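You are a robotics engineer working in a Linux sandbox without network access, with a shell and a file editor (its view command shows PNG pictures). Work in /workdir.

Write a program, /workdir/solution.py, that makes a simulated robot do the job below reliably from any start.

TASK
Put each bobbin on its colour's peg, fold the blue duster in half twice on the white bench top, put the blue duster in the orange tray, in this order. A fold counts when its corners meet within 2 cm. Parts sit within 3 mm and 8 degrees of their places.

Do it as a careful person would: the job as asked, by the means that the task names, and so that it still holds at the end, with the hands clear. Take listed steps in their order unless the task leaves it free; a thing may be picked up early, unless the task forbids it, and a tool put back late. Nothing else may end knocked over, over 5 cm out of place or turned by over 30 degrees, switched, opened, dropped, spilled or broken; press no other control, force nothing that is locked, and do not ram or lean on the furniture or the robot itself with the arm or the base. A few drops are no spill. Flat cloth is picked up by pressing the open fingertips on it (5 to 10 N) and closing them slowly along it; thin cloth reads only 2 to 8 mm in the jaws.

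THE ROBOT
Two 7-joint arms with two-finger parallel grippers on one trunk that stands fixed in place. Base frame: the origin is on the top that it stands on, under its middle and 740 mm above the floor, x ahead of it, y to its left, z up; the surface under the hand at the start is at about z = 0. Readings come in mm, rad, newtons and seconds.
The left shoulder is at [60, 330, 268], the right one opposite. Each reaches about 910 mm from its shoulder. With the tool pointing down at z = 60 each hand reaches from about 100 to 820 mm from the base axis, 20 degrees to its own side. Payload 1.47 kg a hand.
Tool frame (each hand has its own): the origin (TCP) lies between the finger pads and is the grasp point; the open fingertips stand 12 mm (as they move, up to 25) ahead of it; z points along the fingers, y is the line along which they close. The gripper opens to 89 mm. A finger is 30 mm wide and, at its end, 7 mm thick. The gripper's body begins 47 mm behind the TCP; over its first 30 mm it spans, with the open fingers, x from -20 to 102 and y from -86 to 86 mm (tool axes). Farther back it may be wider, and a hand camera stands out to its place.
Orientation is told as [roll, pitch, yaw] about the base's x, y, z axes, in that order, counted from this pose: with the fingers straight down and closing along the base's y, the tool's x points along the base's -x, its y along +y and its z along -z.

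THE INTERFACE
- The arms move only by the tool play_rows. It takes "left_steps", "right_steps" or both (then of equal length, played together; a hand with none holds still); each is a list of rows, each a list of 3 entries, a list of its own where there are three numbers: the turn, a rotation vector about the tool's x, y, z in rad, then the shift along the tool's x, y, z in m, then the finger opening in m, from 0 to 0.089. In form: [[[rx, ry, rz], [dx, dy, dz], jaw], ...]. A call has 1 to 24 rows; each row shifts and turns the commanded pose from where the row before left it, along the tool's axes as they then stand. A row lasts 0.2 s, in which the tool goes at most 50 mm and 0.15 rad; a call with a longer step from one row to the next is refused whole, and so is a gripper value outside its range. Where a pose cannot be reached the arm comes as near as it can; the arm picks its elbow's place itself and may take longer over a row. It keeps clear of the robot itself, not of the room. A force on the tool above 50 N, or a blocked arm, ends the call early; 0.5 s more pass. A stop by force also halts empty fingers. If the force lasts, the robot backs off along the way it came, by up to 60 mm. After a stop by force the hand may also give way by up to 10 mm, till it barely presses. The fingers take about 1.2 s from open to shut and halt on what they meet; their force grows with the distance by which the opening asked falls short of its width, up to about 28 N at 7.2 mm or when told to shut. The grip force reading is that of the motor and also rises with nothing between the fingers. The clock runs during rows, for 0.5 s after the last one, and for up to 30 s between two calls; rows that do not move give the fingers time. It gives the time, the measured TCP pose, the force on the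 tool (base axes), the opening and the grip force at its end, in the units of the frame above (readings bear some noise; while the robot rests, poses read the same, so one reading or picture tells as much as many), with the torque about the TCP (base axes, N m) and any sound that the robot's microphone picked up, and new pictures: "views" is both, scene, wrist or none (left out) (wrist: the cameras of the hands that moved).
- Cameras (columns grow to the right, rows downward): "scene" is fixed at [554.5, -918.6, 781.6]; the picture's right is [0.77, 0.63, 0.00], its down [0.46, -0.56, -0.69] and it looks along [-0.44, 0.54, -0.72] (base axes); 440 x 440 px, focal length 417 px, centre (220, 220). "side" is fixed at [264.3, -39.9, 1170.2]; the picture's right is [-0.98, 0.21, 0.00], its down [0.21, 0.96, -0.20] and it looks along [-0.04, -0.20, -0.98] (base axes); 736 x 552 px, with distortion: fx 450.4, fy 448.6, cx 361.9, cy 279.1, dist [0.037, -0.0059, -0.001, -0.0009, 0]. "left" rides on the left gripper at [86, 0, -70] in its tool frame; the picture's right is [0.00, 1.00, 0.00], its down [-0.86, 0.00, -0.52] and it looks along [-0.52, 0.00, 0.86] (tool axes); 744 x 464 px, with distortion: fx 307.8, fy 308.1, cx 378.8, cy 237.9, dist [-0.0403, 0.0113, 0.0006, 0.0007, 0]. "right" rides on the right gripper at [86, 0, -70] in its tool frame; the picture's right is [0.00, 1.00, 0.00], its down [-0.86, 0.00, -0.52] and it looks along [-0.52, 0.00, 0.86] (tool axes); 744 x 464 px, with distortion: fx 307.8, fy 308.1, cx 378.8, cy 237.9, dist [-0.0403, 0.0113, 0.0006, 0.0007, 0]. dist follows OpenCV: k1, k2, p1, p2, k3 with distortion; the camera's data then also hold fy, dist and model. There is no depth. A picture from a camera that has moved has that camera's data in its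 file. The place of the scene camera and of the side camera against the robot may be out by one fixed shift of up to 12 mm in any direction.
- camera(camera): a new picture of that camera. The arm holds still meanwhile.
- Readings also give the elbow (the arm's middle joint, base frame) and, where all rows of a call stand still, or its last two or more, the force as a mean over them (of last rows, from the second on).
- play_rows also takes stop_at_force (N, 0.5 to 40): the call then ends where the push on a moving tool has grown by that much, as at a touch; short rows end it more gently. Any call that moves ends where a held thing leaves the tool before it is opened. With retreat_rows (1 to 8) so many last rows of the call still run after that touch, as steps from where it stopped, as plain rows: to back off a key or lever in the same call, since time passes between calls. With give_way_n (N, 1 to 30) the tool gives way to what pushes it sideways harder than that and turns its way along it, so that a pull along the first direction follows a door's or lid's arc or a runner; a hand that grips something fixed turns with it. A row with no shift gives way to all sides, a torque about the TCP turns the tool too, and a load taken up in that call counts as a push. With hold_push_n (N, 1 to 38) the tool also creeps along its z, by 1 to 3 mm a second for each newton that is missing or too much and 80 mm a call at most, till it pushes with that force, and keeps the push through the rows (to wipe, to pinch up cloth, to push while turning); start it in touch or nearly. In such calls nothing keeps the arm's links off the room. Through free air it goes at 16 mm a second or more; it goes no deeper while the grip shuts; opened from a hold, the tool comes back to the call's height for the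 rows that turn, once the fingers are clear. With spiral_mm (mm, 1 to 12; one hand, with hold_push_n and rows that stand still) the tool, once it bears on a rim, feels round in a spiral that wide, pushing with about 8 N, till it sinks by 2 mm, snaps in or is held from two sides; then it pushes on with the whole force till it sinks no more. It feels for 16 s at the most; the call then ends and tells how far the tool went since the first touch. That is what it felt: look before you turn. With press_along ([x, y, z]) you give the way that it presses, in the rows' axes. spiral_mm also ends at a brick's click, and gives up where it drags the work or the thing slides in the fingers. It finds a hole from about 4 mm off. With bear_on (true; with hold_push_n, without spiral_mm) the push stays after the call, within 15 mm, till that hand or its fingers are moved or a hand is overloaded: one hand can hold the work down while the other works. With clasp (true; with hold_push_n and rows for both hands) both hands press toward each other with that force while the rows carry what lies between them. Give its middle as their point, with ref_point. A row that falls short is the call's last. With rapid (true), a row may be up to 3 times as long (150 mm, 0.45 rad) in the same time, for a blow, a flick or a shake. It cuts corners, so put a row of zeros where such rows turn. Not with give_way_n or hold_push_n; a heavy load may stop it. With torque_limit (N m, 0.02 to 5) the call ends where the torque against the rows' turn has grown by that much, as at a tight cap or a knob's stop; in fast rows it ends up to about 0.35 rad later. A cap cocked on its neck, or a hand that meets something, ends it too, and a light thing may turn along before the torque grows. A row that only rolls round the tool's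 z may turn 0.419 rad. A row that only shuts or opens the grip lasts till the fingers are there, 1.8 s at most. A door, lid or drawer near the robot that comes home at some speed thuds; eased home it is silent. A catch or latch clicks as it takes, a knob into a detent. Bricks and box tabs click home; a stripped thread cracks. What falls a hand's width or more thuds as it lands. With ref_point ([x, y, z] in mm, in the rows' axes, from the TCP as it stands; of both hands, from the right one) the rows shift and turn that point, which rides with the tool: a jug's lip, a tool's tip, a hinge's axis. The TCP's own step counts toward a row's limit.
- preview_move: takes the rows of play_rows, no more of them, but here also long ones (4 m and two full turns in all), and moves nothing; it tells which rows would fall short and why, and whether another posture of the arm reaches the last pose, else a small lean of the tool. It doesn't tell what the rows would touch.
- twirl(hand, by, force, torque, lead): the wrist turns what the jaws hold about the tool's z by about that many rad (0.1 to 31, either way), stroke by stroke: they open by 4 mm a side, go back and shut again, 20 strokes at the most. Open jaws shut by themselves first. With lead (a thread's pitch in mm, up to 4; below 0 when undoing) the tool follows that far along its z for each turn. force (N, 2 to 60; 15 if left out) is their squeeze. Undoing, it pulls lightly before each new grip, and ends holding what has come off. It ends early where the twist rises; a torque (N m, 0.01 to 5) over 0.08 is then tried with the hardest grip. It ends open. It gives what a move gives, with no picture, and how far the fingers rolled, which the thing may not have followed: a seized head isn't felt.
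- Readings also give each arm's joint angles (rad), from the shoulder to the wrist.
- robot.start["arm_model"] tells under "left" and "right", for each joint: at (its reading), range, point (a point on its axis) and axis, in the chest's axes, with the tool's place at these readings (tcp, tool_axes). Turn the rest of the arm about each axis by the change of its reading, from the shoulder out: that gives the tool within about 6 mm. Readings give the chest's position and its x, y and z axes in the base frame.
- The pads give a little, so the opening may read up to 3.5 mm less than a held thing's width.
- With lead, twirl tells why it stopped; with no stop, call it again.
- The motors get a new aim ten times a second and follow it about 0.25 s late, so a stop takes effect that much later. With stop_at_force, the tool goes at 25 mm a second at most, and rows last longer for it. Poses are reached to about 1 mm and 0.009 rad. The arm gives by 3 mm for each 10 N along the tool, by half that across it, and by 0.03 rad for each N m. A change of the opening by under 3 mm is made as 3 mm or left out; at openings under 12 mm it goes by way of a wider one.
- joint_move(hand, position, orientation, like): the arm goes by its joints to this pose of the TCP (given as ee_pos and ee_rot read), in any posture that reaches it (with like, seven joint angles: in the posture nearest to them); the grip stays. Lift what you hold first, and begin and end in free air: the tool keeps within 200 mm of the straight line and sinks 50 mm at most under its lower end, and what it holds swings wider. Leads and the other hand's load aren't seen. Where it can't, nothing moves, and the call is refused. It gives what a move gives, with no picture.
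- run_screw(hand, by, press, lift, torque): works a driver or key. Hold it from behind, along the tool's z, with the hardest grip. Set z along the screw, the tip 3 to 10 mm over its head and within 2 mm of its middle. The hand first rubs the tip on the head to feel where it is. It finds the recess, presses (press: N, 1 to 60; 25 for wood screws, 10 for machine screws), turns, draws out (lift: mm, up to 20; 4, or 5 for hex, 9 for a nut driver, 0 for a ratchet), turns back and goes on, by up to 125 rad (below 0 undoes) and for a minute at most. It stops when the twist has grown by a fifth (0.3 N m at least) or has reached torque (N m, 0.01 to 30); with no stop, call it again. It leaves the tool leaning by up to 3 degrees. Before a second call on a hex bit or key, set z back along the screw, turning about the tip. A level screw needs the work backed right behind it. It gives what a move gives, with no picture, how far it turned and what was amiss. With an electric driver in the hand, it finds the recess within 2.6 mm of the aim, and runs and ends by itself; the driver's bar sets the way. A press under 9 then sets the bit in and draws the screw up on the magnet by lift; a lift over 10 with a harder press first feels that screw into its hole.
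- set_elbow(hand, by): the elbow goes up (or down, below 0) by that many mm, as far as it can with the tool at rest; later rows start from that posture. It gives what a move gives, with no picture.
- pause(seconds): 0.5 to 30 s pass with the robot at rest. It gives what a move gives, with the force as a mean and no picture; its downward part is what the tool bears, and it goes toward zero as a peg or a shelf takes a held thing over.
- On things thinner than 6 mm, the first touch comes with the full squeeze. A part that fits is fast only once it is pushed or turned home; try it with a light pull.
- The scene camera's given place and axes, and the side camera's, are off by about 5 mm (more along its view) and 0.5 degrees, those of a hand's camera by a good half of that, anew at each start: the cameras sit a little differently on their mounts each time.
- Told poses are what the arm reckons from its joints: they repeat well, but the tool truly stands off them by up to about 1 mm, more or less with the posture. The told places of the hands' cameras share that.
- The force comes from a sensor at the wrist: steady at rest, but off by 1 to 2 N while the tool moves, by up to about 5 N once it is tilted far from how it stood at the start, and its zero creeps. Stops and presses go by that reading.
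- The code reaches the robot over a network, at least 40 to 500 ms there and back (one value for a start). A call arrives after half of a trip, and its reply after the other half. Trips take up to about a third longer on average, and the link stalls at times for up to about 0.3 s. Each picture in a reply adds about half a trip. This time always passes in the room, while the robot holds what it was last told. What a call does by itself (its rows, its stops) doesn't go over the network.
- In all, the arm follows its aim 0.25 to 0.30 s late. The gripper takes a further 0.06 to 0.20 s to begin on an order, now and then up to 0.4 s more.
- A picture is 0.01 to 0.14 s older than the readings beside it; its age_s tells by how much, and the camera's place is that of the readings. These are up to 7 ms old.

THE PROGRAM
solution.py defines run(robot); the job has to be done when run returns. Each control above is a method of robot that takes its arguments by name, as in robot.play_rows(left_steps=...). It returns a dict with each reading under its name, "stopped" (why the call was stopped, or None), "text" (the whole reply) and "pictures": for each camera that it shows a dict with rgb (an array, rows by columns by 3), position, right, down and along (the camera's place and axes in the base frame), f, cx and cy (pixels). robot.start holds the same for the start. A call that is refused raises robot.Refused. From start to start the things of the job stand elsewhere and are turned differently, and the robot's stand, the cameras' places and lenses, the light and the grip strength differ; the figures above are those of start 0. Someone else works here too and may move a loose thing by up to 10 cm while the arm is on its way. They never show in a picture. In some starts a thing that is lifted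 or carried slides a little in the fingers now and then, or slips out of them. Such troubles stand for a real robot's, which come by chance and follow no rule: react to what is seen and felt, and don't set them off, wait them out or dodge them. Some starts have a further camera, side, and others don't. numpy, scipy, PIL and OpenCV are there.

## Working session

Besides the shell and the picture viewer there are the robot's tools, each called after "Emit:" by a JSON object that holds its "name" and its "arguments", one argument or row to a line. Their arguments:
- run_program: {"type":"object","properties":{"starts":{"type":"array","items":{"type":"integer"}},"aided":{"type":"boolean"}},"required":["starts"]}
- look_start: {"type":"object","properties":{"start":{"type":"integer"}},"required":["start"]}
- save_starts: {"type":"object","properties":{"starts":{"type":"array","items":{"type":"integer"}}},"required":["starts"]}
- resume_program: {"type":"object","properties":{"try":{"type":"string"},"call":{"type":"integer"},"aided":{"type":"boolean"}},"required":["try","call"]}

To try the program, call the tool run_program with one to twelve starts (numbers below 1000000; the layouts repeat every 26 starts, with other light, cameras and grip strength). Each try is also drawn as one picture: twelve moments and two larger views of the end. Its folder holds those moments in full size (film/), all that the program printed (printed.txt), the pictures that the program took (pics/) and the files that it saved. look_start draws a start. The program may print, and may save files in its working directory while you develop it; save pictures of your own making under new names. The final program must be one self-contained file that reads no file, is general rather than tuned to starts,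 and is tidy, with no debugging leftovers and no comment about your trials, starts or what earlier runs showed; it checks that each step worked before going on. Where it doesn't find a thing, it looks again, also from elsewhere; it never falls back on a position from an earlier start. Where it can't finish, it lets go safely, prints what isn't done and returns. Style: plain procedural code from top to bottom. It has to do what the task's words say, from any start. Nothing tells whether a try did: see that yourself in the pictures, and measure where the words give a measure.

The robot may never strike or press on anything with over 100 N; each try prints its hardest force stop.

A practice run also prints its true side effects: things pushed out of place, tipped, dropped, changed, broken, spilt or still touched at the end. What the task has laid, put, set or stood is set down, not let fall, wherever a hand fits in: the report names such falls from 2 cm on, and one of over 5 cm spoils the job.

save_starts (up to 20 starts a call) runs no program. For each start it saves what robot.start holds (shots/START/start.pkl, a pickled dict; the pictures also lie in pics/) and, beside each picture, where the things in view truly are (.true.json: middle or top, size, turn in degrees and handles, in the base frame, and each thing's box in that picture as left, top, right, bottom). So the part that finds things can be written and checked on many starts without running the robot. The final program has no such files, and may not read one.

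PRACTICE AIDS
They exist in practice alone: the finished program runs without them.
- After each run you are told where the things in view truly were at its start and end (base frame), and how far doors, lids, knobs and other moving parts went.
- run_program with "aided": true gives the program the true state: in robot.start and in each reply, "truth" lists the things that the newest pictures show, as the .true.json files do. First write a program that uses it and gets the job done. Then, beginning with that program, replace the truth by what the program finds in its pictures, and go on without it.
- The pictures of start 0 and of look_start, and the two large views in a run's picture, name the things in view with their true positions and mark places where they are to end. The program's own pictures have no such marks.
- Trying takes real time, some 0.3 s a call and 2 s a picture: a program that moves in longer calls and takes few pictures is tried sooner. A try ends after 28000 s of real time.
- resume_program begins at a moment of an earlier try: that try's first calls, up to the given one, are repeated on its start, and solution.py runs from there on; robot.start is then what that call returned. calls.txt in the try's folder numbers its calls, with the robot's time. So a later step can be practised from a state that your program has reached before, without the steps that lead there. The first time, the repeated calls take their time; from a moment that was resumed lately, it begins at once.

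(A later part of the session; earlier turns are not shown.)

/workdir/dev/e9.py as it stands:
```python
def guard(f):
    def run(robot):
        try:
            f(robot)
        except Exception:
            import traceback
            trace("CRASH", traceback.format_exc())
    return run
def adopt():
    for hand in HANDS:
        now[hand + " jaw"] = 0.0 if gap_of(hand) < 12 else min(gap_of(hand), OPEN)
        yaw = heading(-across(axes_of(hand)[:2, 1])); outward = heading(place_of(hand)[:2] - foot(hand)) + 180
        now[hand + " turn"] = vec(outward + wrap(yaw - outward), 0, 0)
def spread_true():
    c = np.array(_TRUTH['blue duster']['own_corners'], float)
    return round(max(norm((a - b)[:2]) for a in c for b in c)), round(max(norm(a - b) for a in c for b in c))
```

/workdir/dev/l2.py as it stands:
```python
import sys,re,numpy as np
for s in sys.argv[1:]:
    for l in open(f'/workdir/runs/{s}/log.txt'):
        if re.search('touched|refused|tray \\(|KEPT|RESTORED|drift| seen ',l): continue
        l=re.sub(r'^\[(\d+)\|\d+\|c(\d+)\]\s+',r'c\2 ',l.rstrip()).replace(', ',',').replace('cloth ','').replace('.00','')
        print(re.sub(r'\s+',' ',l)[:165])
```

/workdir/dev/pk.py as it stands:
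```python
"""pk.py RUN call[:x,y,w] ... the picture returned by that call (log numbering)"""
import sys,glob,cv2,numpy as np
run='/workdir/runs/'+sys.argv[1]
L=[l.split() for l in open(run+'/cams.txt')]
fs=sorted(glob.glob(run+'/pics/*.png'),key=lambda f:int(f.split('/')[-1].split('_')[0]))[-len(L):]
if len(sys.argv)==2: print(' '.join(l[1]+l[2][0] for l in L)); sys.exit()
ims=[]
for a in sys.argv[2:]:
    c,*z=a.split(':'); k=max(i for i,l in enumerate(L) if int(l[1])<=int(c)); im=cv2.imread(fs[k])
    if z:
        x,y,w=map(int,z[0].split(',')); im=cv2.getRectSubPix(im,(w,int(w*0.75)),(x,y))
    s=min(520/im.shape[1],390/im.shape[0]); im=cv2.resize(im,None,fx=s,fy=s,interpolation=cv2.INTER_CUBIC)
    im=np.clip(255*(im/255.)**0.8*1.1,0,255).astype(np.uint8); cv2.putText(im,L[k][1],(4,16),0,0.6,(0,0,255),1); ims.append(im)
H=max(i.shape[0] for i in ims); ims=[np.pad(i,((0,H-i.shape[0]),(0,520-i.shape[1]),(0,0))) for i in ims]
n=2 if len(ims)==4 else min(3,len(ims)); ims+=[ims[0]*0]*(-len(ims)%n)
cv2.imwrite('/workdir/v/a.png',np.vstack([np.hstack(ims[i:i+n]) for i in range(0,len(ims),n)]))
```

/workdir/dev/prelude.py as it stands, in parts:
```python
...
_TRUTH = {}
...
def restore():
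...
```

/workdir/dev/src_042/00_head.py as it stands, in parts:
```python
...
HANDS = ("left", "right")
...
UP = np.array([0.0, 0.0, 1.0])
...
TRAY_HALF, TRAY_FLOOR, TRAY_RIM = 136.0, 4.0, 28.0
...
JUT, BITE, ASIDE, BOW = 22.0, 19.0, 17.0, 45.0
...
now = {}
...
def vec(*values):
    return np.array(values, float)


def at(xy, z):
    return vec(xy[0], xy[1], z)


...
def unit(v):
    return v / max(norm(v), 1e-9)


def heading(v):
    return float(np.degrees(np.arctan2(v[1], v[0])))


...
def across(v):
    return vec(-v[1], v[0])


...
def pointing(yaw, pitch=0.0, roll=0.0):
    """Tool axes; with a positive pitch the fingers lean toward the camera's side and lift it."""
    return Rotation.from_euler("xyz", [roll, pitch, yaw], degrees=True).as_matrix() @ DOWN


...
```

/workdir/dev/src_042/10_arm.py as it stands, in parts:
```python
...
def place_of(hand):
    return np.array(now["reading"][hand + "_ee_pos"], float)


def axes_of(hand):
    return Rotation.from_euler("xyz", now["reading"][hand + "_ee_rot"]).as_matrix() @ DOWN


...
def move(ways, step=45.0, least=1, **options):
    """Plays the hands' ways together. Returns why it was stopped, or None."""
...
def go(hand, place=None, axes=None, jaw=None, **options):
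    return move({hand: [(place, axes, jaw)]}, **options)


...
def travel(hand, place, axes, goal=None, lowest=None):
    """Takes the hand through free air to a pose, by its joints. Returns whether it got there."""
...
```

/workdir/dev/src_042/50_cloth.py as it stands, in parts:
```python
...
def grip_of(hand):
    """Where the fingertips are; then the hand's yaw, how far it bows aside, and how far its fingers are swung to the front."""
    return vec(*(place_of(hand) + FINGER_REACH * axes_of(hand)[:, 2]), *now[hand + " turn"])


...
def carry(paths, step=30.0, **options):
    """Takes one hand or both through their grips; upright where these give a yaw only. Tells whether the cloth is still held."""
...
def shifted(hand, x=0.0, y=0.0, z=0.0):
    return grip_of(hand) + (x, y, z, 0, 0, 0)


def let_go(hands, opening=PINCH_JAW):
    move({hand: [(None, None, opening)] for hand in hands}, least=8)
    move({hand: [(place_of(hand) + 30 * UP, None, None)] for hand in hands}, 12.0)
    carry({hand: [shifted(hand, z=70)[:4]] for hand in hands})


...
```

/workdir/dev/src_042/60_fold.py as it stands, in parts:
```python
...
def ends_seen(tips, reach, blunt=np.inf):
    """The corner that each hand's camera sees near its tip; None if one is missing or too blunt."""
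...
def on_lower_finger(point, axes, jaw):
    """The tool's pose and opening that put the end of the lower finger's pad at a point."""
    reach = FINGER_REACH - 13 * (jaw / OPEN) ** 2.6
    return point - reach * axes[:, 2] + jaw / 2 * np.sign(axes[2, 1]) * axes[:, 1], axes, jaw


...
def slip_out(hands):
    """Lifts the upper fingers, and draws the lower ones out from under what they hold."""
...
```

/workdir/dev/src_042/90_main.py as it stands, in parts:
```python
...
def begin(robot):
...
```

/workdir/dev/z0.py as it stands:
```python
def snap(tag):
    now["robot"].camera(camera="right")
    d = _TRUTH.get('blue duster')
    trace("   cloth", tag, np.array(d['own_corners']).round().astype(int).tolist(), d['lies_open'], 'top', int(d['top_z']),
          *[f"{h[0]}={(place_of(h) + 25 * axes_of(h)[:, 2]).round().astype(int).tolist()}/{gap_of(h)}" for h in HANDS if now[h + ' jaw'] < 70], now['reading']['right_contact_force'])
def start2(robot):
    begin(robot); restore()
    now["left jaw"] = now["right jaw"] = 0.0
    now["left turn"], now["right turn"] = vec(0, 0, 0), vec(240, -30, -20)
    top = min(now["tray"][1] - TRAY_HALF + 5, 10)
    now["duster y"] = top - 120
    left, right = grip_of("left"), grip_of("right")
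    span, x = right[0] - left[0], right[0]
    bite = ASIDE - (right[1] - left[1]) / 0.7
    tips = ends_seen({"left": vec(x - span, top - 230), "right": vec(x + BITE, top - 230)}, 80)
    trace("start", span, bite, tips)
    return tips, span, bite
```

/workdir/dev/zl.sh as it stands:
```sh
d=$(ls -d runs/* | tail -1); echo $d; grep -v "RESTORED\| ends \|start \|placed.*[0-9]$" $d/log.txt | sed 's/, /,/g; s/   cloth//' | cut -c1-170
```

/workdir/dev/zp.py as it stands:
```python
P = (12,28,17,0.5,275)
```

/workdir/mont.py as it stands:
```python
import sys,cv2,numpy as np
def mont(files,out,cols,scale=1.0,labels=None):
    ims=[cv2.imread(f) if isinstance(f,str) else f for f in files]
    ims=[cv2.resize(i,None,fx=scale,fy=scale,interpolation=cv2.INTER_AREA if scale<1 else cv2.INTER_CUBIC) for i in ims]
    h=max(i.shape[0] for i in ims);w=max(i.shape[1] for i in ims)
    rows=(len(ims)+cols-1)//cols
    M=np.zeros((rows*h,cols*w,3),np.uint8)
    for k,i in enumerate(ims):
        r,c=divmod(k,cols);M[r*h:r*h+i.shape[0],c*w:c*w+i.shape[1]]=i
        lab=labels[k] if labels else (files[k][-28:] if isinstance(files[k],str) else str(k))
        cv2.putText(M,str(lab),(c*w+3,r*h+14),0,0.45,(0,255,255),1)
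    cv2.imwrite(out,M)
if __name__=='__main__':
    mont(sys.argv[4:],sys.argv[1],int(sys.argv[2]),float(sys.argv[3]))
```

View /workdir/v/a.png

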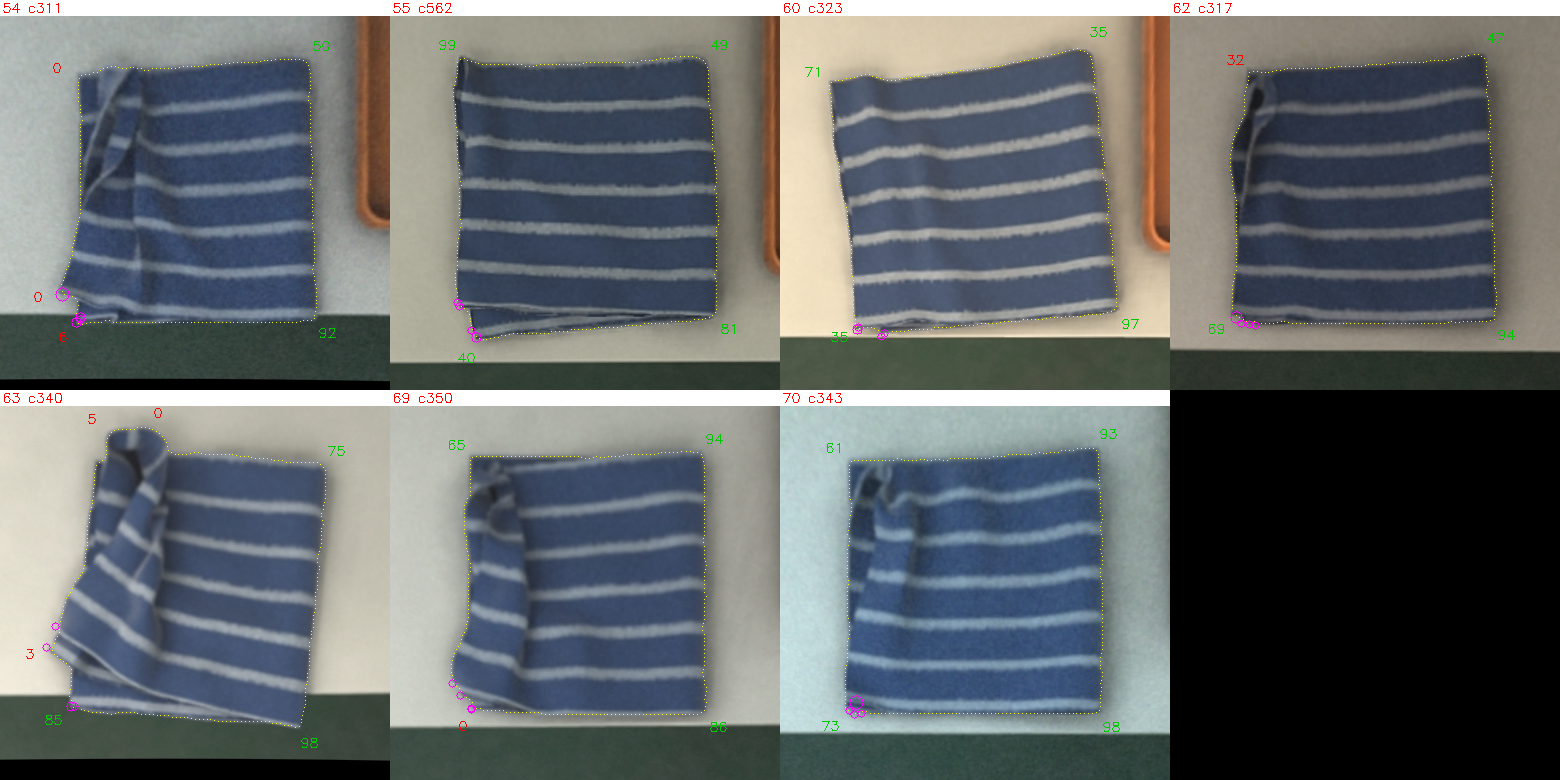

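```bash
cd /workdir; cat > dev/z2.py <<'E'
def draw(hand, rise_share, length=36):
    for out in (0, length):
        axes = axes_of(hand)
        end = place_of(hand) - on_lower_finger(np.zeros(3), axes, now[hand + " jaw"])[0]
        move({hand: [on_lower_finger(end - at(out * unit(axes[:2, 2]), -out * rise_share), axes, 30.0)]}, least=5)
    snap("drawn")
@guard
def run(robot):
    begin(robot); restore()
    now["left jaw"] = now["right jaw"] = 0.0
    now["left turn"], now["right turn"] = vec(0, 0, 0), vec(240, -30, -20)
    top = min(now["tray"][1] - TRAY_HALF + 5, 10)
    now["duster y"] = top - 120
    left, right = grip_of("left"), grip_of("right")
    span, x, bite = right[0] - left[0], right[0], 37
    if P['redo']:
        path = ((top - 40, 170, (200, -10, -38)), (top + 5, 195, (170, 0, -42))) + P['redo']
        path = [(y if i < 2 else top + y, z, t) for i, (y, z, t) in enumerate(path)]
        shares = (-0.3, 0, 0, -0.6, -1.0)
        carry({"left": [(x - span, y - (bite - ASIDE) * share / 2, z, 0) for (y, z, _), share in zip(path, shares)],
               "right": [(x, y + (bite - ASIDE) * share / 2, z, *turn) for (y, z, turn), share in zip(path, shares)]}, 16.0)
    tips = ends_seen({"left": vec(x - span, top - 230), "right": vec(x + BITE, top - 230)}, 80)
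    ahead = unit(tips["right"] - tips["left"])
    place = tips["right"] - P['back'] * ahead + P['in'] * across(ahead)
    places = {"left": place - (span - P['slack']) * ahead + (P['share'] * bite - ASIDE) * across(ahead), "right": place}
    turns = {"left": vec(heading(ahead), 0, 0), "right": vec(275, -BOW, 0)}
    way = -across(ahead)
    carry({hand: [(*(places[hand] - short * way), z, *(turns[hand] + share * (grip_of(hand)[3:] - turns[hand])))
                         for short, z, share in ((P['mid'][0], P['mid'][1], 0.4), (14, 26, 0), (0, P['z'] if hand == "right" else 13, 0))] for hand in HANDS}, 10.0)
    snap("placed")
    go("left", jaw=25.0, least=5)
    if P['stroke']: go("left", place_of("left") + at(way * P['stroke'], 5), step=8.0)
    go("left", place_of("left") + 30 * UP, step=12.0)
    carry({"left": [shifted("left", z=70)[:4]]})
    snap("stroked")
    draw("right", 0.5)
    carry({"right": [shifted("right", 10, 0, 60)]})
    now["robot"].camera(camera="left"); snap("left")
E
cat > dev/zb.sh <<'E'
echo "P = dict(redo=None, back=17, slack=1, share=1.0, mid=(50,55), z=16, stroke=55); P['in'] = 18; P.update($1)" > dev/zp.py; python3 build.py dev/e9.py dev/z0.py dev/zp.py dev/${2:-z2}.py ${3:-runs/042_start63/state_folds1_2_287.pkl} > /dev/null
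E
sh dev/zb.sh "redo=((-10,160,(180,0,-45)),(-50,135,(210,-15,-35)),(-100,98,(240,-30,-20)))"
```

```text
(no output)
```

Emit:
{"name": "resume_program", "arguments": {
  "try": "042_start63",
  "call": 318,
  "aided": true
}}

```text
start 63: the program ran to its end; ended at 562 s after 18 calls; force stops 0; side effects: none; picture: runs/045_start63/film.png
truly, at the start (base frame, mm): bobbin holder middle [225.0, -561.0, 24.0], turned -120.0 degrees; red wire bobbin middle [206.0, -213.0, 23.0], turned -19.0 degrees; white wire bobbin middle [433.0, -327.0, 23.0], turned -70.0 degrees; green wire bobbin middle [466.0, -480.0, 23.0], turned -24.0 degrees; blue wire bobbin middle [292.0, -388.0, 23.0], turned 125.0 degrees; black wire bobbin middle [329.0, -310.0, 23.0], turned 125.0 degrees; yellow wire bobbin middle [452.0, -582.0, 23.0], turned 40.0 degrees; blue duster middle [326.0, -79.0, 21.0], its own corners [[310.0, -102.0, 1.0], [213.0, -52.0, 8.0], [370.0, -63.0, 1.0], [417.0, -200.0, 17.0]], 24% lying open; white bench top top [160.0, -110.0, 0.0], turned 90.0 degrees; cloth tray top [310.0, 275.0, 4.0], turned 90.0 degrees; orange tray middle [310.0, 275.0, 14.0], turned 90.0 degrees
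truly, at the end (base frame, mm): bobbin holder middle [224.0, -561.0, 24.0], turned -120.0 degrees; red wire bobbin middle [229.0, -486.0, 33.0], turned -100.0 degrees; white wire bobbin middle [195.0, -545.0, 33.0], turned -129.0 degrees; green wire bobbin middle [160.0, -603.0, 33.0], turned -80.0 degrees; blue wire bobbin middle [288.0, -519.0, 33.0], turned 120.0 degrees; black wire bobbin middle [253.0, -579.0, 33.0], turned 70.0 degrees; yellow wire bobbin middle [219.0, -637.0, 33.0], turned 10.0 degrees; blue duster middle [413.0, -105.0, 4.0], its own corners [[507.0, -192.0, 10.0], [507.0, -189.0, 8.0], [506.0, -197.0, 1.0], [507.0, -197.0, 9.0]], 25% lying open; white bench top top [160.0, -110.0, 0.0], turned 90.0 degrees; cloth tray top [310.0, 275.0, 4.0], turned 90.0 degrees
```

```bash
cd /workdir; sh dev/zl.sh; python3 dev/pk.py 045_start63
```

```text
runs/045_start63
[548|79|c7]  placed ((499,-191,25),(504,-187,11),(503,-196,1),(498,-200,24)) 0.25 top 27 l=[329,-160,12]/2.5 r=[488,-178,15]/2.8 (-2.80,1.70,-0.20)
[556|132|c12]  stroked ((500,-191,25),(506,-187,12),(505,-196,1),(499,-201,24)) 0.25 top 28 l=[328,-214,117]/25.2 r=[488,-179,15]/2.5 (-0.30,0.90,-0.50)
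[560|154|c15]  drawn ((507,-192,10),(507,-189,8),(506,-197,1),(507,-197,9)) 0.25 top 22 l=[329,-215,117]/25.2 r=[513,-177,43]/30.0 (-0.50,1.00,-0.40)
[561|159|c18]  left ((507,-192,10),(507,-189,8),(506,-197,1),(507,-197,9)) 0.25 top 22 l=[329,-215,117]/25.2 r=[523,-176,102]/30.0 (-0.90,0.40,-0.90)
3l 4r 5s 7r 12r 15r 17l 18r
```

```bash
cd /workdir; python3 dev/pk.py 045_start63 3 4 7:378,280,460 12:378,280,460 15:378,280,460 17
```

```text
(no output)
```

View /workdir/v/a.png

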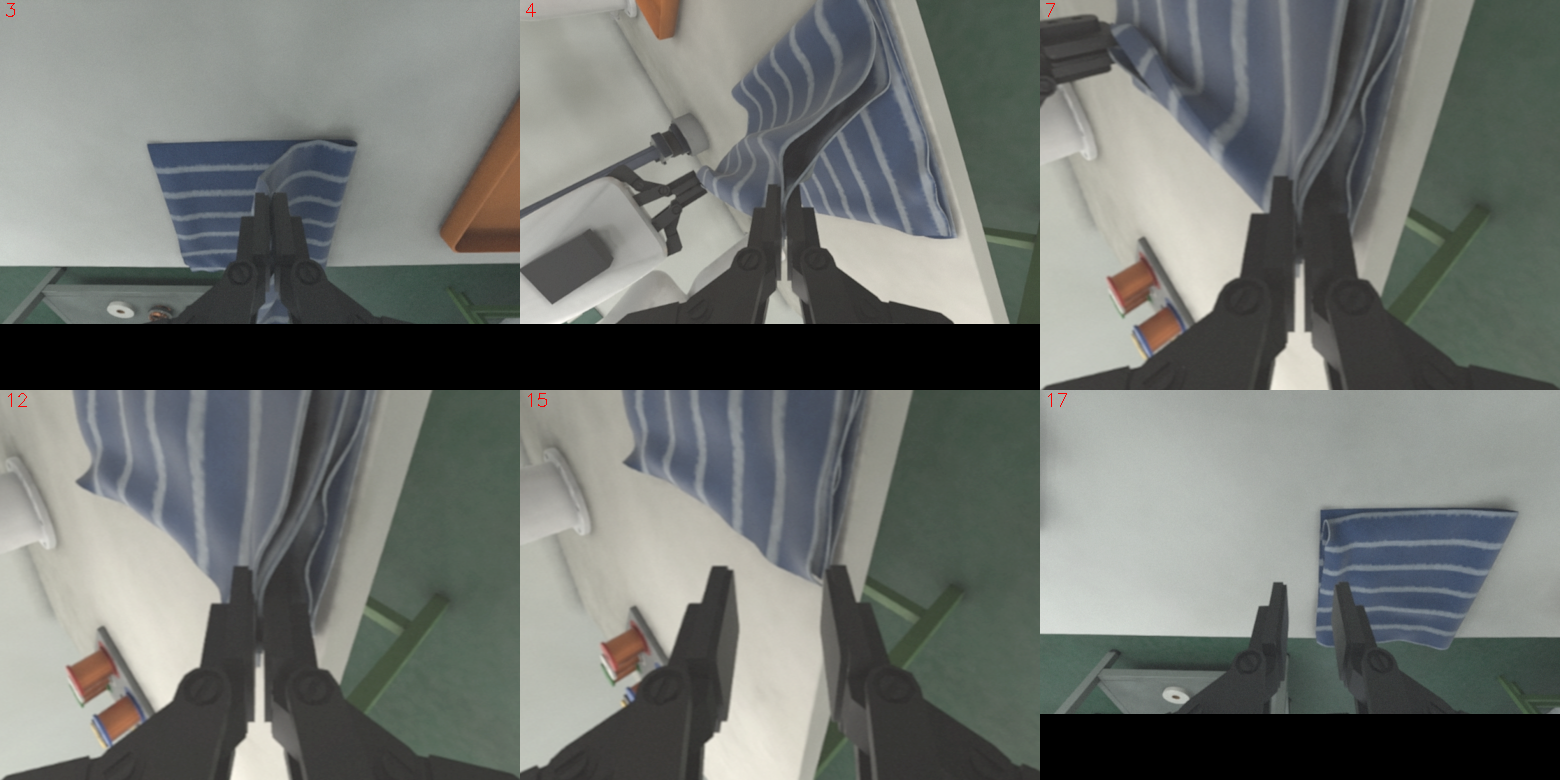

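```bash
cd /workdir; grep -h -B1 "VERDICT 1" runs/04[012]_start*/log.txt | grep -v "^--" | sed 's/, /,/g' | cut -c1-150 | paste - - | sed 's/\[[0-9]*|[0-9]*|c[0-9]*\] VERDICT 1//; s/outline 1//; s/pic.*//' | cut -c1-150; grep -h "clean" runs/042_start*/log.txt | tr '\n' ';'
```

```text
[705|1849|c441]  ((390.00,-54.00),(399.00,-442.00),(219.00,-451.00),(220.00,-57.00)) [387.5 179.8 394.3 170.4] 1.04	 True 
[746|1925|c473]  ((481.00,-63.00),(468.00,-442.00),(315.00,-449.00),(323.00,-50.00)) [379.4 152.8 398.9 158.1] 1.03	 False 
[568|1345|c339]  ((404.00,-85.00),(383.00,-465.00),(227.00,-468.00),(230.00,-64.00)) [380.8 156.4 404.1 175.7] 1.05	 False 
[530|1317|c309]  ((420.00,10.00),(444.00,-367.00),(273.00,-392.00),(261.00,11.00)) [378.1 173.  403.9 158.4] 1.04	 False 
[451|944|c298]  ((460.00,-22.00),(464.00,-407.00),(281.00,-417.00),(284.00,-12.00)) [385.1 183.3 404.7 175.7] 1.03	 True 
[417|926|c275]  ((478.00,-18.00),(477.00,-409.00),(283.00,-415.00),(285.00,-7.00)) [391.1 193.8 407.4 193.4] 1.02	 True 
[485|999|c311]  ((451.00,-26.00),(460.00,-403.00),(278.00,-415.00),(281.00,-13.00)) [377.6 182.8 402.4 171.1] 1.04	 True 
[516|1198|c267]  ((491.00,-34.00),(465.00,-428.00),(278.00,-417.00),(305.00,-21.00)) [395.4 186.6 397.5 187.1] 1.05	 True 
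[594|1447|c337]  ((464.00,-70.00),(468.00,-461.00),(289.00,-466.00),(281.00,-64.00)) [391.2 179.8 402.1 183.2] 1.04	 True 
[414|962|c264]  ((480.00,-17.00),(478.00,-409.00),(288.00,-406.00),(290.00,-13.00)) [392.6 189.5 393.9 189.9] 1.04	 True 
[461|926|c258]  ((439.00,-57.00),(441.00,-452.00),(251.00,-453.00),(247.00,-56.00)) [3.8 1.6 6.5 4. ] 1.03	 True 
[925|2069|c510]  ((426.00,-73.00),(417.00,-457.00),(225.00,-459.00),(234.00,-62.00)) [-6.7  3.   6.8  3.9] 1.03	 True 
[481|1022|c271]  ((445.00,-73.00),(434.00,-465.00),(245.00,-459.00),(254.00,-64.00)) [0.7 0.9 4.  3.3] 1.03	 True 
[587|1499|c357]  ((415.00,-90.00),(380.00,-473.00),(218.00,-468.00),(245.00,-65.00)) [ -6.4 -26.2  12.6 -16.7] 1.06	 False 
[410|886|c263]  ((496.00,-24.00),(475.00,-417.00),(284.00,-407.00),(305.00,-11.00)) [2.1 2.  5.1 3.4] 1.03	 True 
[480|1049|c287]  ((494.00,-24.00),(486.00,-410.00),(297.00,-412.00),(301.00,-17.00)) [-5.  -0.   4.4  4.5] 1.03	 True 
[940|2364|c538]  ((461.00,-1.00),(484.00,-384.00),(294.00,-398.00),(286.00,-1.00)) [  7.1  -4.8  20.9 -20.1] 1.06	 False 
[445|1010|c286]  ((477.00,-9.00),(475.00,-403.00),(287.00,-406.00),(287.00,-9.00)) [16.7 -7.3 19.2 -5.7] 1.04	 False 
[463|1010|c284]  ((471.00,-27.00),(468.00,-410.00),(279.00,-411.00),(286.00,-17.00)) [-8.1  0.6  3.5 -3.1] 1.06	 True 
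[508|1098|c310]  ((536.00,-43.00),(459.00,-414.00),(272.00,-381.00),(351.00,6.00)) [-11.6   1.1   4.6   2.3] 1.05	 True 
[559|1209|c343]  ((534.00,-41.00),(460.00,-415.00),(272.00,-383.00),(350.00,5.00)) [-9.2  1.7  5.   0.6] 1.05	 True 
[610|1334|c376]  ((531.00,-38.00),(460.00,-415.00),(273.00,-384.00),(344.00,4.00)) [-7.3  0.8  3.4  2.8] 1.05	 True 
[880|2078|c521]  ((476.00,-10.00),(466.00,-389.00),(275.00,-400.00),(281.00,5.00)) [ 1.7 -4.2 27.9  0.7] 1.03	 False 
[439|1004|c297]  ((479.00,-18.00),(476.00,-406.00),(287.00,-410.00),(292.00,-14.00)) [-3.   0.6  4.9 -1.2] 1.05	 True 
[463|971|c290]  ((476.00,-12.00),(475.00,-410.00),(285.00,-408.00),(292.00,-12.00)) [ 7.6  2.   4.8 -4.5] 1.04	 True 
[435|879|c243] clean True 386.87 394.68;[806|1788|c447] clean False 381.08 383.81;[900|2026|c496] clean True 385.72 379.42;[440|982|c279] clean False 386.04 392.10;[516|1156|c323] clean False 388.65 387.91;[600|1383|c372] clean False 391.70 390.44;[454|974|c255] clean True 387.12 393.74;[564|1444|c342] clean True 387.51 395.80;[786|2033|c463] clean False 371.48 394.01;[869|2304|c515] clean False 390.72 386.94;[386|837|c247] clean True 389.16 392.55;[453|1001|c271] clean True 385.78 381.66;[824|2006|c473] clean False 374.18 388.57;[916|2305|c523] clean True 383.85 376.69;[422|967|c271] clean True 379.51 390.71;[439|962|c268] clean True 385.97 392.83;[854|2037|c506] clean True 377.38 386.60;[416|961|c281] clean True 384.16 388.79;[439|926|c274] clean True 384.55 391.29;
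```

```bash
cd /workdir; python3 dev/l2.py 042_start66 | sed -n '/c237/,/c284 outline/p' | cut -c1-165; python3 dev/l2.py 042_start59 | sed -n '/c485/,/c527/p' | cut -c1-165
```

```text
c237 survey ((462,-5,10),(468,-384,15),(240,-399,3),(243,-23,13)) 0.77 top 17 l=[380,445,375]/59.6
c237 open left 0.79 [461.1 -2.6] ([464.6 -4.8],1.53)
c237 open right 0.79 [ 464.2 -387.2] ([ 464.4 -393.9],10.05)
c243 ends 510.95 {left: ([463.6 -5.6],3.54),right: ([ 465.8 -391.8],13.29)}
c244 ends ((462,-5,10),(468,-384,15),(240,-399,3),(243,-23,13)) 0.77 top 17 l=[419,-22,89]/12.0 r=[423,-367,90]/11.6
c251 ends 510.95 {left: ([528. -4.],-4.73),right: ([ 521.4 -397.2],1.46)}
c252 ends ((532,-5,-6),(536,-383,-9),(306,-398,3),(312,-23,13)) 0.75 top 17 l=[490,-26,89]/12.0 r=[491,-372,89]/11.6
c259 scooped ((528,-11,25),(533,-373,24),(309,-398,3),(314,-23,13)) 0.75 top 25 l=[514,-22,9]/2.0 r=[514,-380,6]/2.0
c263 hangs ((555,-23,410),(555,-382,415),(538,-411,27),(562,-33,24)) 0.11 top 415 l=[557,-33,389]/2.0 r=[554,-389,388]/2.0
c267 ends 510.95 {left: ([474.5 -26.9],9.34),right: ([ 468.7 -412.9],4.51)}
c268 ends ((393,-26,135),(398,-382,142),(471,-410,1),(469,-30,12)) 0.50 top 142 l=[395,-36,114]/2.0 r=[397,-389,115]/2.0
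c268 clean True 385.97 392.83
c270 placed ((466,-31,27),(466,-391,29),(471,-410,1),(474,-29,12)) 0.51 top 30 l=[452,-40,11]/2.0 r=[446,-398,10]/2.0
c274 left ((413,-24,4),(412,-407,6),(472,-410,1),(472,-30,13)) 0.51 top 13 l=[474,60,121]/29.6 r=[471,-492,120]/30.0
c284 survey ((413,-24,4),(412,-407,6),(472,-410,1),(472,-30,13)) 0.51 top 13
c284 outline 1 ((471,-27),(468,-410),(279,-411),(286,-17)) [-8.1 0.6 3.5 -3.1] 1.06
c485 survey ((195,-82,15),(171,-427,9),(364,-473,1),(469,-168,13)) 0.73 top 31 l=[380,445,375]/59.5
c485 open left 0.77 [ 471.1 -151.9] ([ 479.9 -152.3],15.20)
c485 open right 0.77 [ 395.5 -461.7] ([ 401. -456.5],25.44)
c488 corner right [ 290.2 -285.8] -2 None
c506 survey ((195,-82,15),(171,-427,9),(364,-473,1),(469,-168,13)) 0.73 top 31
c506 open left 0.77 [ 469.4 -150.3] ([ 479.8 -152.4],15.18)
c506 open right 0.77 [ 396. -461.4] ([ 399.2 -458.3],24.49)
c509 corner right [ 289.9 -285.8] -2 None
c527 survey ((195,-82,15),(171,-427,9),(364,-473,1),(469,-168,13)) 0.73 top 31
```

```bash
cd /workdir; cat dev/off.py | head -40; cat dev/mock.py | head -50; grep -h "seen" runs/042_start59/log.txt | tail -3 | cut -c1-200; tail -12 runs/042_start62/log.txt | cut -c1-200
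```

```text
import sys, glob, json, pickle, os
src=''.join(open(f).read() for f in sorted(glob.glob('/workdir/src/*.py')))
def trace(*a): print(*a)
exec(src)
np.set_printoptions(precision=2,suppress=True,linewidth=200)
read_arm_model(pickle.load(open('/workdir/shots/0/start.pkl','rb')))
now['front']=500.0
def truth(i):
    T = {}
    for j in (i%26, i%26 + 26):
        for f in glob.glob(f'/workdir/shots/{j}/pics/*.true.json'):
            for t in json.load(open(f))['things']: T[t['name']] = t
    return T
def loadview(f, gap=89, corr=np.zeros(6)):
    c = json.load(open(f.replace('.png', '.json')))
    c['rgb'] = cv2.imread(f)[:, :, ::-1].copy()
    v = corrected(c, corr)
    if 'scene' in f or 'side' in f:
        v['free']=np.full(c['rgb'].shape[:2],255,np.uint8); return v
    cam=np.array([[0,1,0],[-0.8554,0,-0.518],[-0.518,0,0.8554]]).T
    R=v['frame']@cam.T; p=v['place']-R@[86,0,-70]
    now['reading']={'right_ee_pos':p,'right_ee_rot':Rotation.from_matrix(R@DOWN).as_euler('xyz'),'right_finger_gap':gap}
    v['free']=free_of_fingers(v,'right'); v['tcp']=p; v['tool']=R
    return v
sys.path.insert(0,'/workdir')
from mont import mont
def load_state(run):
    f=sorted(glob.glob(run+'/state_*.pkl'))
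    if f:
        s=pickle.load(open(f[0],'rb')); now.update({k:s[k] for k in ('front','holder','colours','left camera','right camera')})
def draw_duster(f, gap=89, true=None, lo=None, size=(300,620), scale=1.0):
    hand='left' if 'left' in f else 'right'
    v=loadview(f,gap,now.get(hand+' camera',np.zeros(6))); d=see_duster(v)
    mid=d['middle'] if d else v['tcp'][:2]
    lo=mid-np.array(size)/2 if lo is None else np.array(lo,float)
    xy=grid(lo,lo+np.array(size)-0.01,1/scale); c,seen=sample(v,xy,3.0)
    im=np.ascontiguousarray(np.clip(c[...,::-1]*1.2,0,255).astype(np.uint8))
    px=lambda p:(int(round((p[1]-lo[1])*scale)),int(round((p[0]-lo[0])*scale)))
    if d:
        for p,h in zip(d['outline'][::2],d['hidden'][::2]): cv2.circle(im,px(p),0,(0,0,0) if h else (0,255,255),-1)
exec(open('/workdir/dev/off.py').read())
np.set_printoptions(precision=0)
worst={}; notes=[]
def cloth_log(tag,duster=None,scene=False):
    low=[f'{k[0]} {v[0]:.0f} {v[1]}' for k,v in worst.items() if v[0]<LIM]; worst.clear()
    if low or notes: print('   ',tag,*low,*notes[:2]); notes.clear()
def keep(t): pass
def trace(*a): pass
st=pickle.load(open('/workdir/shots/0/start.pkl','rb'))
class Robot:
    class Refused(Exception): pass
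    def __init__(s):
        s.start=st; s.j={h:np.array(st[h+'_joint angles']) for h in HANDS}; s.jaw={h:89. for h in HANDS}
        s.pose={h:forward(h,s.j[h])[:2] for h in HANDS}; s.t=0
    def read(s,stop=None):
        r={'stopped':stop,'text':'','clock':s.t}
        for h in HANDS:
            r.update({h+'_ee_pos':s.pose[h][0],h+'_ee_rot':Rotation.from_matrix(s.pose[h][1]@DOWN).as_euler('xyz'),h+'_joint angles':s.j[h],h+'_finger_gap':max(s.jaw[h],GAP),h+'_contact_force':[0,0,0]})
        return r
    def set_elbow(s,**k): return s.read()
    def pause(s,seconds): s.t+=seconds; return s.read()
    def preview_move(s,**k): return s.read()
    def joint_move(s,hand,position,orientation,like):
        s.j[hand]=np.array(like); s.pose[hand]=forward(hand,s.j[hand])[:2]; s.t+=2; return s.read()
    def play_rows(s,**k):
        s.t+=0.7
        for i in range(len(k.get('left_steps') or k['right_steps'])):
            s.t+=0.2; stop=None
            for h in HANDS:
                if h+'_steps' not in k: continue
                r,d,jaw=k[h+'_steps'][i]; p,R=s.pose[h]
                assert norm(d)<=0.05 and norm(r)<=0.15 and 0<=jaw<=0.089,(r,d,jaw)
                s.pose[h]=(p+R@d*1000,R@Rotation.from_rotvec(r).as_matrix()); s.jaw[h]=jaw*1000
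                j=inverse(h,*s.pose[h],s.j[h])
                if j is None: notes.append(f'UNREACH {h} {s.pose[h][0]} {s.j[h].round(2).tolist()}')
                else: s.j[h]=j
                if j is not None and j[5]<0.25 and not any('WRIST '+h in n for n in notes): notes.append(f'WRIST {h} {s.pose[h][0]} {s.j[h].round(2).tolist()}')
                c=clearance(h,s.j[h],arm_balls(other_hand(h),s.j[other_hand(h)]))
                if c<worst.get(h,(999,))[0]: worst[h]=(c,s.pose[h][0].round().astype(int).tolist())
                if 'stop_at_force' in k and s.pose[h][0][2]<29 and s.pose[h][1][2,2]<-0.9: stop='touch'
            if stop: return s.read(stop)
        return s.read()
def ends_seen(tips,reach,blunt=0): cloth_log('ends'); return tips
def see_tray(v): return None
def look(h): pass
def side_along(d,v): return 385.
def quadrangle_of(d): return d
rect=lambda x0,x1,y0,y1:np.array([(x1,y1),(x1,y0),(x0,y0),(x0,y1)],float)
LIM=12; GAP=2
for layout in map(int,sys.argv[1:]):
[902|2146|c548]    seen pic 156 area 0.77 (((467, -147), 0.00))
[925|2183|c569]    seen pic 163 area 0.77 (((467, -148), 0.01))
[949|2220|c590]    seen pic 170 area 0.77 (((467, -147), 0.01))
[1192|1985|c812] corner right [400.8 187.6] 0.91 None
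[1200|1991|c817] CRASH Traceback (most recent call last):
  File "solution.py", line 1890, in run
    f(robot)
    ~^^^^^^^
  File "solution.py", line 1922, in run
    spread(find_duster()); put_down(); fold_duster()
                                       ~~~~~~~~~~~^^
  File "solution.py", line 1788, in fold_duster
    raise GiveUp("the duster is not folded and in the tray")
<run_path>.GiveUp: the duster is not folded and in the tray
```

```bash
cd /workdir; python3 dev/l2.py 042_start62 | sed -n '/c376/,/c430/p' | cut -c1-165 | head -20; python3 dev/l2.py 042_start60 | sed -n '/c400/,/c427/p' | cut -c1-165 | head; python3 dev/sv.py 042 59:386,485,241 55:290,412 61:312,433 63:437 66:237 65:486 | tail -1
```

```text
c376 survey ((402,191,5),(403,183,17),(402,180,7),(404,186,6)) 0.25 top 27
c380 corner right [400.9 187.7] 0.90 None
c403 survey ((402,191,5),(403,183,17),(402,180,7),(404,186,6)) 0.25 top 27
c403 open left 0.26 [380.6 383.9] ([381.7 385.6],3.93)
c403 open right 0.26 [397.5 183.9] ([398.1 182.5],2.89)
c406 corner right [399.5 183.4] 0.92 None
c416 survey ((402,191,5),(403,183,17),(402,180,7),(404,186,6)) 0.25 top 27
c416 open left 0.27 [380. 386.] ([380.7 388.4],5.19)
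c416 open right 0.27 [398.5 187.9] ([398.2 185.2],3.39)
c420 corner right [212.8 183.7] 0.01 ([228.9 169.2],0.01)
c430 survey ((402,191,5),(403,183,17),(402,180,7),(404,186,6)) 0.25 top 27
c400 survey ((372,51,5),(365,21,9),(365,21,6),(375,48,10)) 0.27 top 24
c400 open left 0.27 [354.6 225.8] ([356.6 227.2],4.63)
c400 open right 0.27 [361.5 21.9] ([367.6 23.1],7.22)
c403 corner right [266.9 119. ] -2 None
c413 survey ((372,51,5),(365,21,9),(365,21,6),(375,48,10)) 0.27 top 24
c413 open left 0.26 [356.4 225.6] ([357.9 227.2],4.75)
c413 open right 0.26 [362.8 24.7] ([369.1 25.6],7.83)
c417 corner right [270.5 120.4] -2 None
c427 survey ((372,51,5),(365,21,9),(365,21,6),(375,48,10)) 0.27 top 24
```

View /workdir/v/a.png

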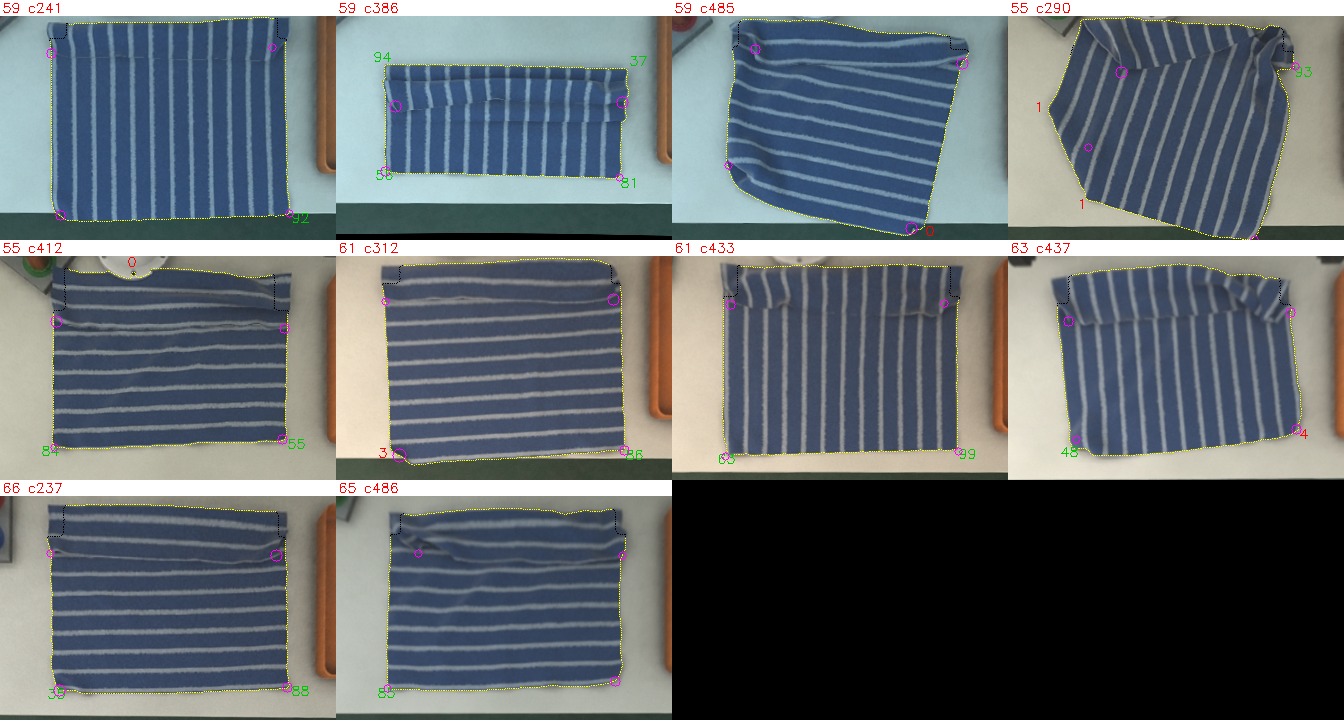

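```bash
cd /workdir; f(){ python3 dev/l2.py 042_start$1 | sed -n "/^c$2 /,/^c$3 /p" | grep "ends ((\|scooped\|ends 4\|ends 5" | head -$4 | cut -c1-150; echo; }; f 55 412 461 5; f 59 241 293 7; f 59 293 337 5; f 59 337 386 5; f 63 437 487 5; f 61 477 529 7; f 61 312 357 5
```

```text
c418 ends 462.31 {left: ([390.6 -81.5],7.24),right: ([ 401.5 -464.4],3.67)}
c419 ends ((203,-80,11),(191,-459,12),(401,-463,1),(389,-83,9)) 0.72 top 18 l=[345,-99,90]/12.0 r=[359,-442,90]/12.5
c426 ends 462.31 {left: ([477.9 -80.2],0.41),right: ([ 474.8 -465.3],4.43)}
c427 ends ((294,-79,11),(272,-457,12),(470,-464,-15),(481,-83,-6)) 0.72 top 20 l=[442,-102,88]/12.0 r=[442,-445,89]/12.5
c433 scooped ((293,-79,11),(284,-455,12),(469,-452,10),(471,-85,17)) 0.70 top 20 l=[466,-97,7]/1.9 r=[466,-448,7]/2.9

c247 ends 461 {left: ([463.7 -51.9],1.11),right: ([ 471. -441.1],15.18)}
c248 ends ((194,-450,7),(464,-434,10),(461,-53,1),(185,-81,2)) 0.83 top 25 l=[418,-75,90]/12.1 r=[418,-422,90]/11.5
c255 ends 461 {left: ([424.2 -51.7],1.38),right: ([ 442.6 -441.7],14.94)}
c256 ends ((194,-450,7),(435,-433,11),(422,-53,1),(185,-81,2)) 0.76 top 25 l=[376,-71,88]/12.1 r=[383,-420,89]/11.5
c263 ends 461 {left: ([467.1 -50.7],-3.30),right: ([ 476.6 -443.5],10.03)}
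c264 ends ((206,-435,8),(477,-433,2),(476,-58,-28),(227,-69,2)) 0.78 top 25 l=[440,-71,89]/12.1 r=[441,-423,89]/11.5
c270 scooped ((209,-436,7),(471,-429,14),(462,-61,7),(227,-69,2)) 0.79 top 25 l=[465,-68,7]/2.5 r=[465,-426,6]/1.9

c299 ends 460.76 {left: ([444.2 -68.1],4.57),right: ([ 436.3 -450.9],6.70)}
c300 ends ((433,-451,9),(299,-445,17),(292,-75,10),(442,-71,1)) 0.50 top 25 l=[398,-93,90]/12.7 r=[390,-431,90]/11.5
c307 ends 460.76 {left: ([477. -65.2],7.93),right: ([ 478.6 -453.1],3.69)}
c308 ends ((480,-450,1),(343,-447,17),(327,-76,11),(473,-70,-13)) 0.51 top 26 l=[442,-88,88]/12.4 r=[440,-431,89]/11.5
c314 scooped ((476,-448,21),(347,-448,17),(328,-76,11),(471,-69,12)) 0.50 top 26 l=[464,-82,7]/12.4 r=[464,-436,7]/1.9

c343 ends 461 {left: ([446.5 -61.8],1.60),right: ([ 441.4 -451.4],13.61)}
c344 ends ((313,-447,10),(433,-445,10),(444,-62,1),(301,-72,7)) 0.51 top 29 l=[401,-82,90]/12.4 r=[400,-421,90]/12.4
c351 ends 461 {left: ([471.1 -61.9],2.48),right: ([ 478.4 -452. ],12.27)}
c352 ends ((352,-448,10),(475,-444,5),(469,-63,-16),(336,-74,8)) 0.49 top 29 l=[441,-81,88]/12.4 r=[441,-431,88]/12.4
c358 scooped ((356,-448,10),(470,-440,14),(464,-62,6),(341,-73,8)) 0.50 top 29 l=[464,-79,7]/12.4 r=[465,-435,7]/1.9

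c442 ends 512.15 {left: ([440.4 76.3],13.61),right: ([ 470.2 -289. ],13.80)}
c443 ends ((234,68,10),(429,79,10),(445,-289,1),(249,-301,8)) 0.71 top 29 l=[388,61,90]/12.3 r=[418,-274,91]/12.3
c450 ends 512.15 {left: ([528. 82.5],8.47),right: ([ 521. -305.6],3.69)}
c451 ends ((324,82,9),(526,76,3),(522,-301,-21),(308,-288,8)) 0.72 top 29 l=[493,57,89]/12.3 r=[492,-270,89]/12.3
c459 scooped ((324,81,9),(523,78,17),(517,-296,9),(315,-288,8)) 0.71 top 29 l=[515,65,7]/2.0 r=[516,-289,8]/3.1

c483 ends 458.69 {left: ([437.7 -60.8],5.72),right: ([ 459.1 -432.6],9.49)}
c484 ends ((454,-437,12),(333,-452,12),(304,-71,9),(437,-62,1)) 0.50 top 22 l=[390,-83,90]/12.0 r=[407,-418,90]/11.5
c491 ends 458.69 {left: ([398.5 -56.2],3.30),right: ([ 425.7 -436.7],9.90)}
c492 ends ((420,-440,13),(322,-451,12),(301,-70,10),(397,-56,1)) 0.43 top 25 l=[349,-80,87]/12.0 r=[372,-412,89]/11.5
c499 ends 458.69 {left: ([469.6 -56.9],6.97),right: ([ 476.8 -443.8],7.11)}
c500 ends ((476,-443,8),(351,-445,12),(371,-64,10),(461,-67,-30)) 0.47 top 22 l=[439,-75,89]/12.0 r=[438,-417,90]/11.5
c506 scooped ((474,-443,23),(351,-445,12),(371,-64,10),(465,-72,8)) 0.47 top 23 l=[462,-74,6]/2.5 r=[461,-427,8]/2.0

c318 ends 458.48 {left: ([445.7 -47.9],5.35),right: ([ 446. -435.5],20.14)}
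c319 ends ((446,-50,6),(453,-424,23),(197,-448,3),(194,-68,13)) 0.81 top 29 l=[402,-71,90]/12.3 r=[406,-415,90]/11.5
c326 ends 458.48 {left: ([477.3 -46. ],1.71),right: ([ 470.7 -441.9],-2.45)}
c327 ends ((479,-50,-4),(492,-427,-22),(231,-449,3),(227,-71,14)) 0.78 top 29 l=[439,-67,88]/12.3 r=[438,-414,89]/11.5
c333 scooped ((477,-57,24),(472,-430,-4),(234,-448,3),(232,-70,14)) 0.77 top 30 l=[461,-63,8]/2.0 r=[461,-425,7]/2.0
```

```bash
cd /workdir; cat > dev/z3.py <<'E'
def press(hand, xy, force, secs=1.0):
    axes = pointing(90)
    travel(hand, at(xy, 110), axes, lowest=60)
    go(hand, at(xy, 25 + 30), axes, 12.0)
    go(hand, at(xy, 25 - 3), axes, step=5.0, stop_at_force=2)
    go(hand, least=int(secs * 5) + 3, hold_push_n=force)
    snap(f"pressing {force}")
    go(hand, at(xy, 90), axes, step=20.0)
    snap(f"pressed {force}")
@guard
def run(robot):
    begin(robot); restore()
    now["left jaw"] = now["right jaw"] = 0.0
    now["left turn"], now["right turn"] = vec(0, 0, 0), vec(240, -30, -20)
    left, right = grip_of("left"), grip_of("right")
    span, x = right[0] - left[0], right[0]
    path = ((-40, 170, (200, -10, -38)), (20, 170, (170, 0, -42)), (60, 110, (120, 25, -20)), (90, 30, (80, 45, 0)))
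    carry({"left": [(x - span, y, z, 0) for y, z, _ in path], "right": [(x, y, z, *turn) for y, z, turn in path]}, 25.0)
    let_go(["left"], 40.0)
    slip_out(["right"])
    snap("open")
    c = np.array(_TRUTH['blue duster']['own_corners'], float)
    go("right", jaw=12.0)
    press("right", c[1, :2] + (-14, 14), 4)
    press("right", c[1, :2] + (-14, 14), 20, 2)
E
sh dev/zb.sh "" z3
```

```text
(no output)
```

Emit:
{"name": "resume_program", "arguments": {
  "try": "042_start63",
  "call": 318,
  "aided": true
}}

```text
start 63: the program ran to its end; ended at 577 s after 25 calls; force stops 0; side effects: none; picture: runs/046_start63/film.png
truly, at the start (base frame, mm): bobbin holder middle [225.0, -561.0, 24.0], turned -120.0 degrees; red wire bobbin middle [206.0, -213.0, 23.0], turned -19.0 degrees; white wire bobbin middle [433.0, -327.0, 23.0], turned -70.0 degrees; green wire bobbin middle [466.0, -480.0, 23.0], turned -24.0 degrees; blue wire bobbin middle [292.0, -388.0, 23.0], turned 125.0 degrees; black wire bobbin middle [329.0, -310.0, 23.0], turned 125.0 degrees; yellow wire bobbin middle [452.0, -582.0, 23.0], turned 40.0 degrees; blue duster middle [326.0, -79.0, 21.0], its own corners [[310.0, -102.0, 1.0], [213.0, -52.0, 8.0], [370.0, -63.0, 1.0], [417.0, -200.0, 17.0]], 24% lying open; white bench top top [160.0, -110.0, 0.0], turned 90.0 degrees; cloth tray top [310.0, 275.0, 4.0], turned 90.0 degrees; orange tray middle [310.0, 275.0, 14.0], turned 90.0 degrees
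truly, at the end (base frame, mm): bobbin holder middle [224.0, -561.0, 24.0], turned -120.0 degrees; red wire bobbin middle [229.0, -486.0, 33.0], turned -100.0 degrees; white wire bobbin middle [195.0, -545.0, 33.0], turned -129.0 degrees; green wire bobbin middle [160.0, -603.0, 33.0], turned -80.0 degrees; blue wire bobbin middle [288.0, -519.0, 33.0], turned 120.0 degrees; black wire bobbin middle [253.0, -579.0, 33.0], turned 70.0 degrees; yellow wire bobbin middle [219.0, -637.0, 33.0], turned 10.0 degrees; blue duster middle [406.0, -16.0, 5.0], its own corners [[483.0, 102.0, 26.0], [510.0, -184.0, 10.0], [509.0, -193.0, 1.0], [482.0, 104.0, 25.0]], 40% lying open; white bench top top [160.0, -110.0, 0.0], turned 90.0 degrees; cloth tray top [310.0, 275.0, 4.0], turned 90.0 degrees; orange tray middle [310.0, 275.0, 14.0], turned 90.0 degrees
```

```bash
cd /workdir; sh dev/zl.sh; python3 dev/pk.py 046_start63
```

```text
runs/046_start63
[552|101|c8]  left ((483,102,26),(505,-183,11),(504,-193,1),(482,104,25)) 0.40 top 32 l=[307,89,129]/40.3 r=[472,-1,140]/29.7
[552|103|c9]  open ((483,102,26),(505,-183,11),(504,-193,1),(482,104,25)) 0.40 top 32 l=[307,89,129]/40.3 r=[472,-1,140]/29.7 (-0.80,1.00,-0.30)
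[564|129|c16]  pressing 4 ((483,102,26),(507,-185,4),(506,-193,1),(482,104,25)) 0.40 top 32 l=[307,89,130]/40.3 r=[492,-169,3]/11.5 (-0.30,-0.30,3.70)
[567|136|c18]  pressed 4 ((483,102,26),(506,-184,11),(506,-193,1),(482,104,25)) 0.40 top 32 l=[308,89,130]/40.3 r=[490,-170,62]/11.5 (0.10,0.10,-0.50)
[574|162|c23]  pressing 20 ((483,103,26),(511,-185,5),(510,-191,1),(482,104,25)) 0.40 top 32 l=[307,89,130]/40.3 r=[495,-167,3]/12.0 (-4.20,-1.40,20.30)
[576|171|c25]  pressed 20 ((483,102,26),(510,-184,10),(509,-193,1),(482,104,25)) 0.40 top 32 l=[307,89,129]/40.3 r=[488,-170,54]/11.5 (0.00,0.10,-0.40)
8s 9r 16r 18r 23r 25r
```

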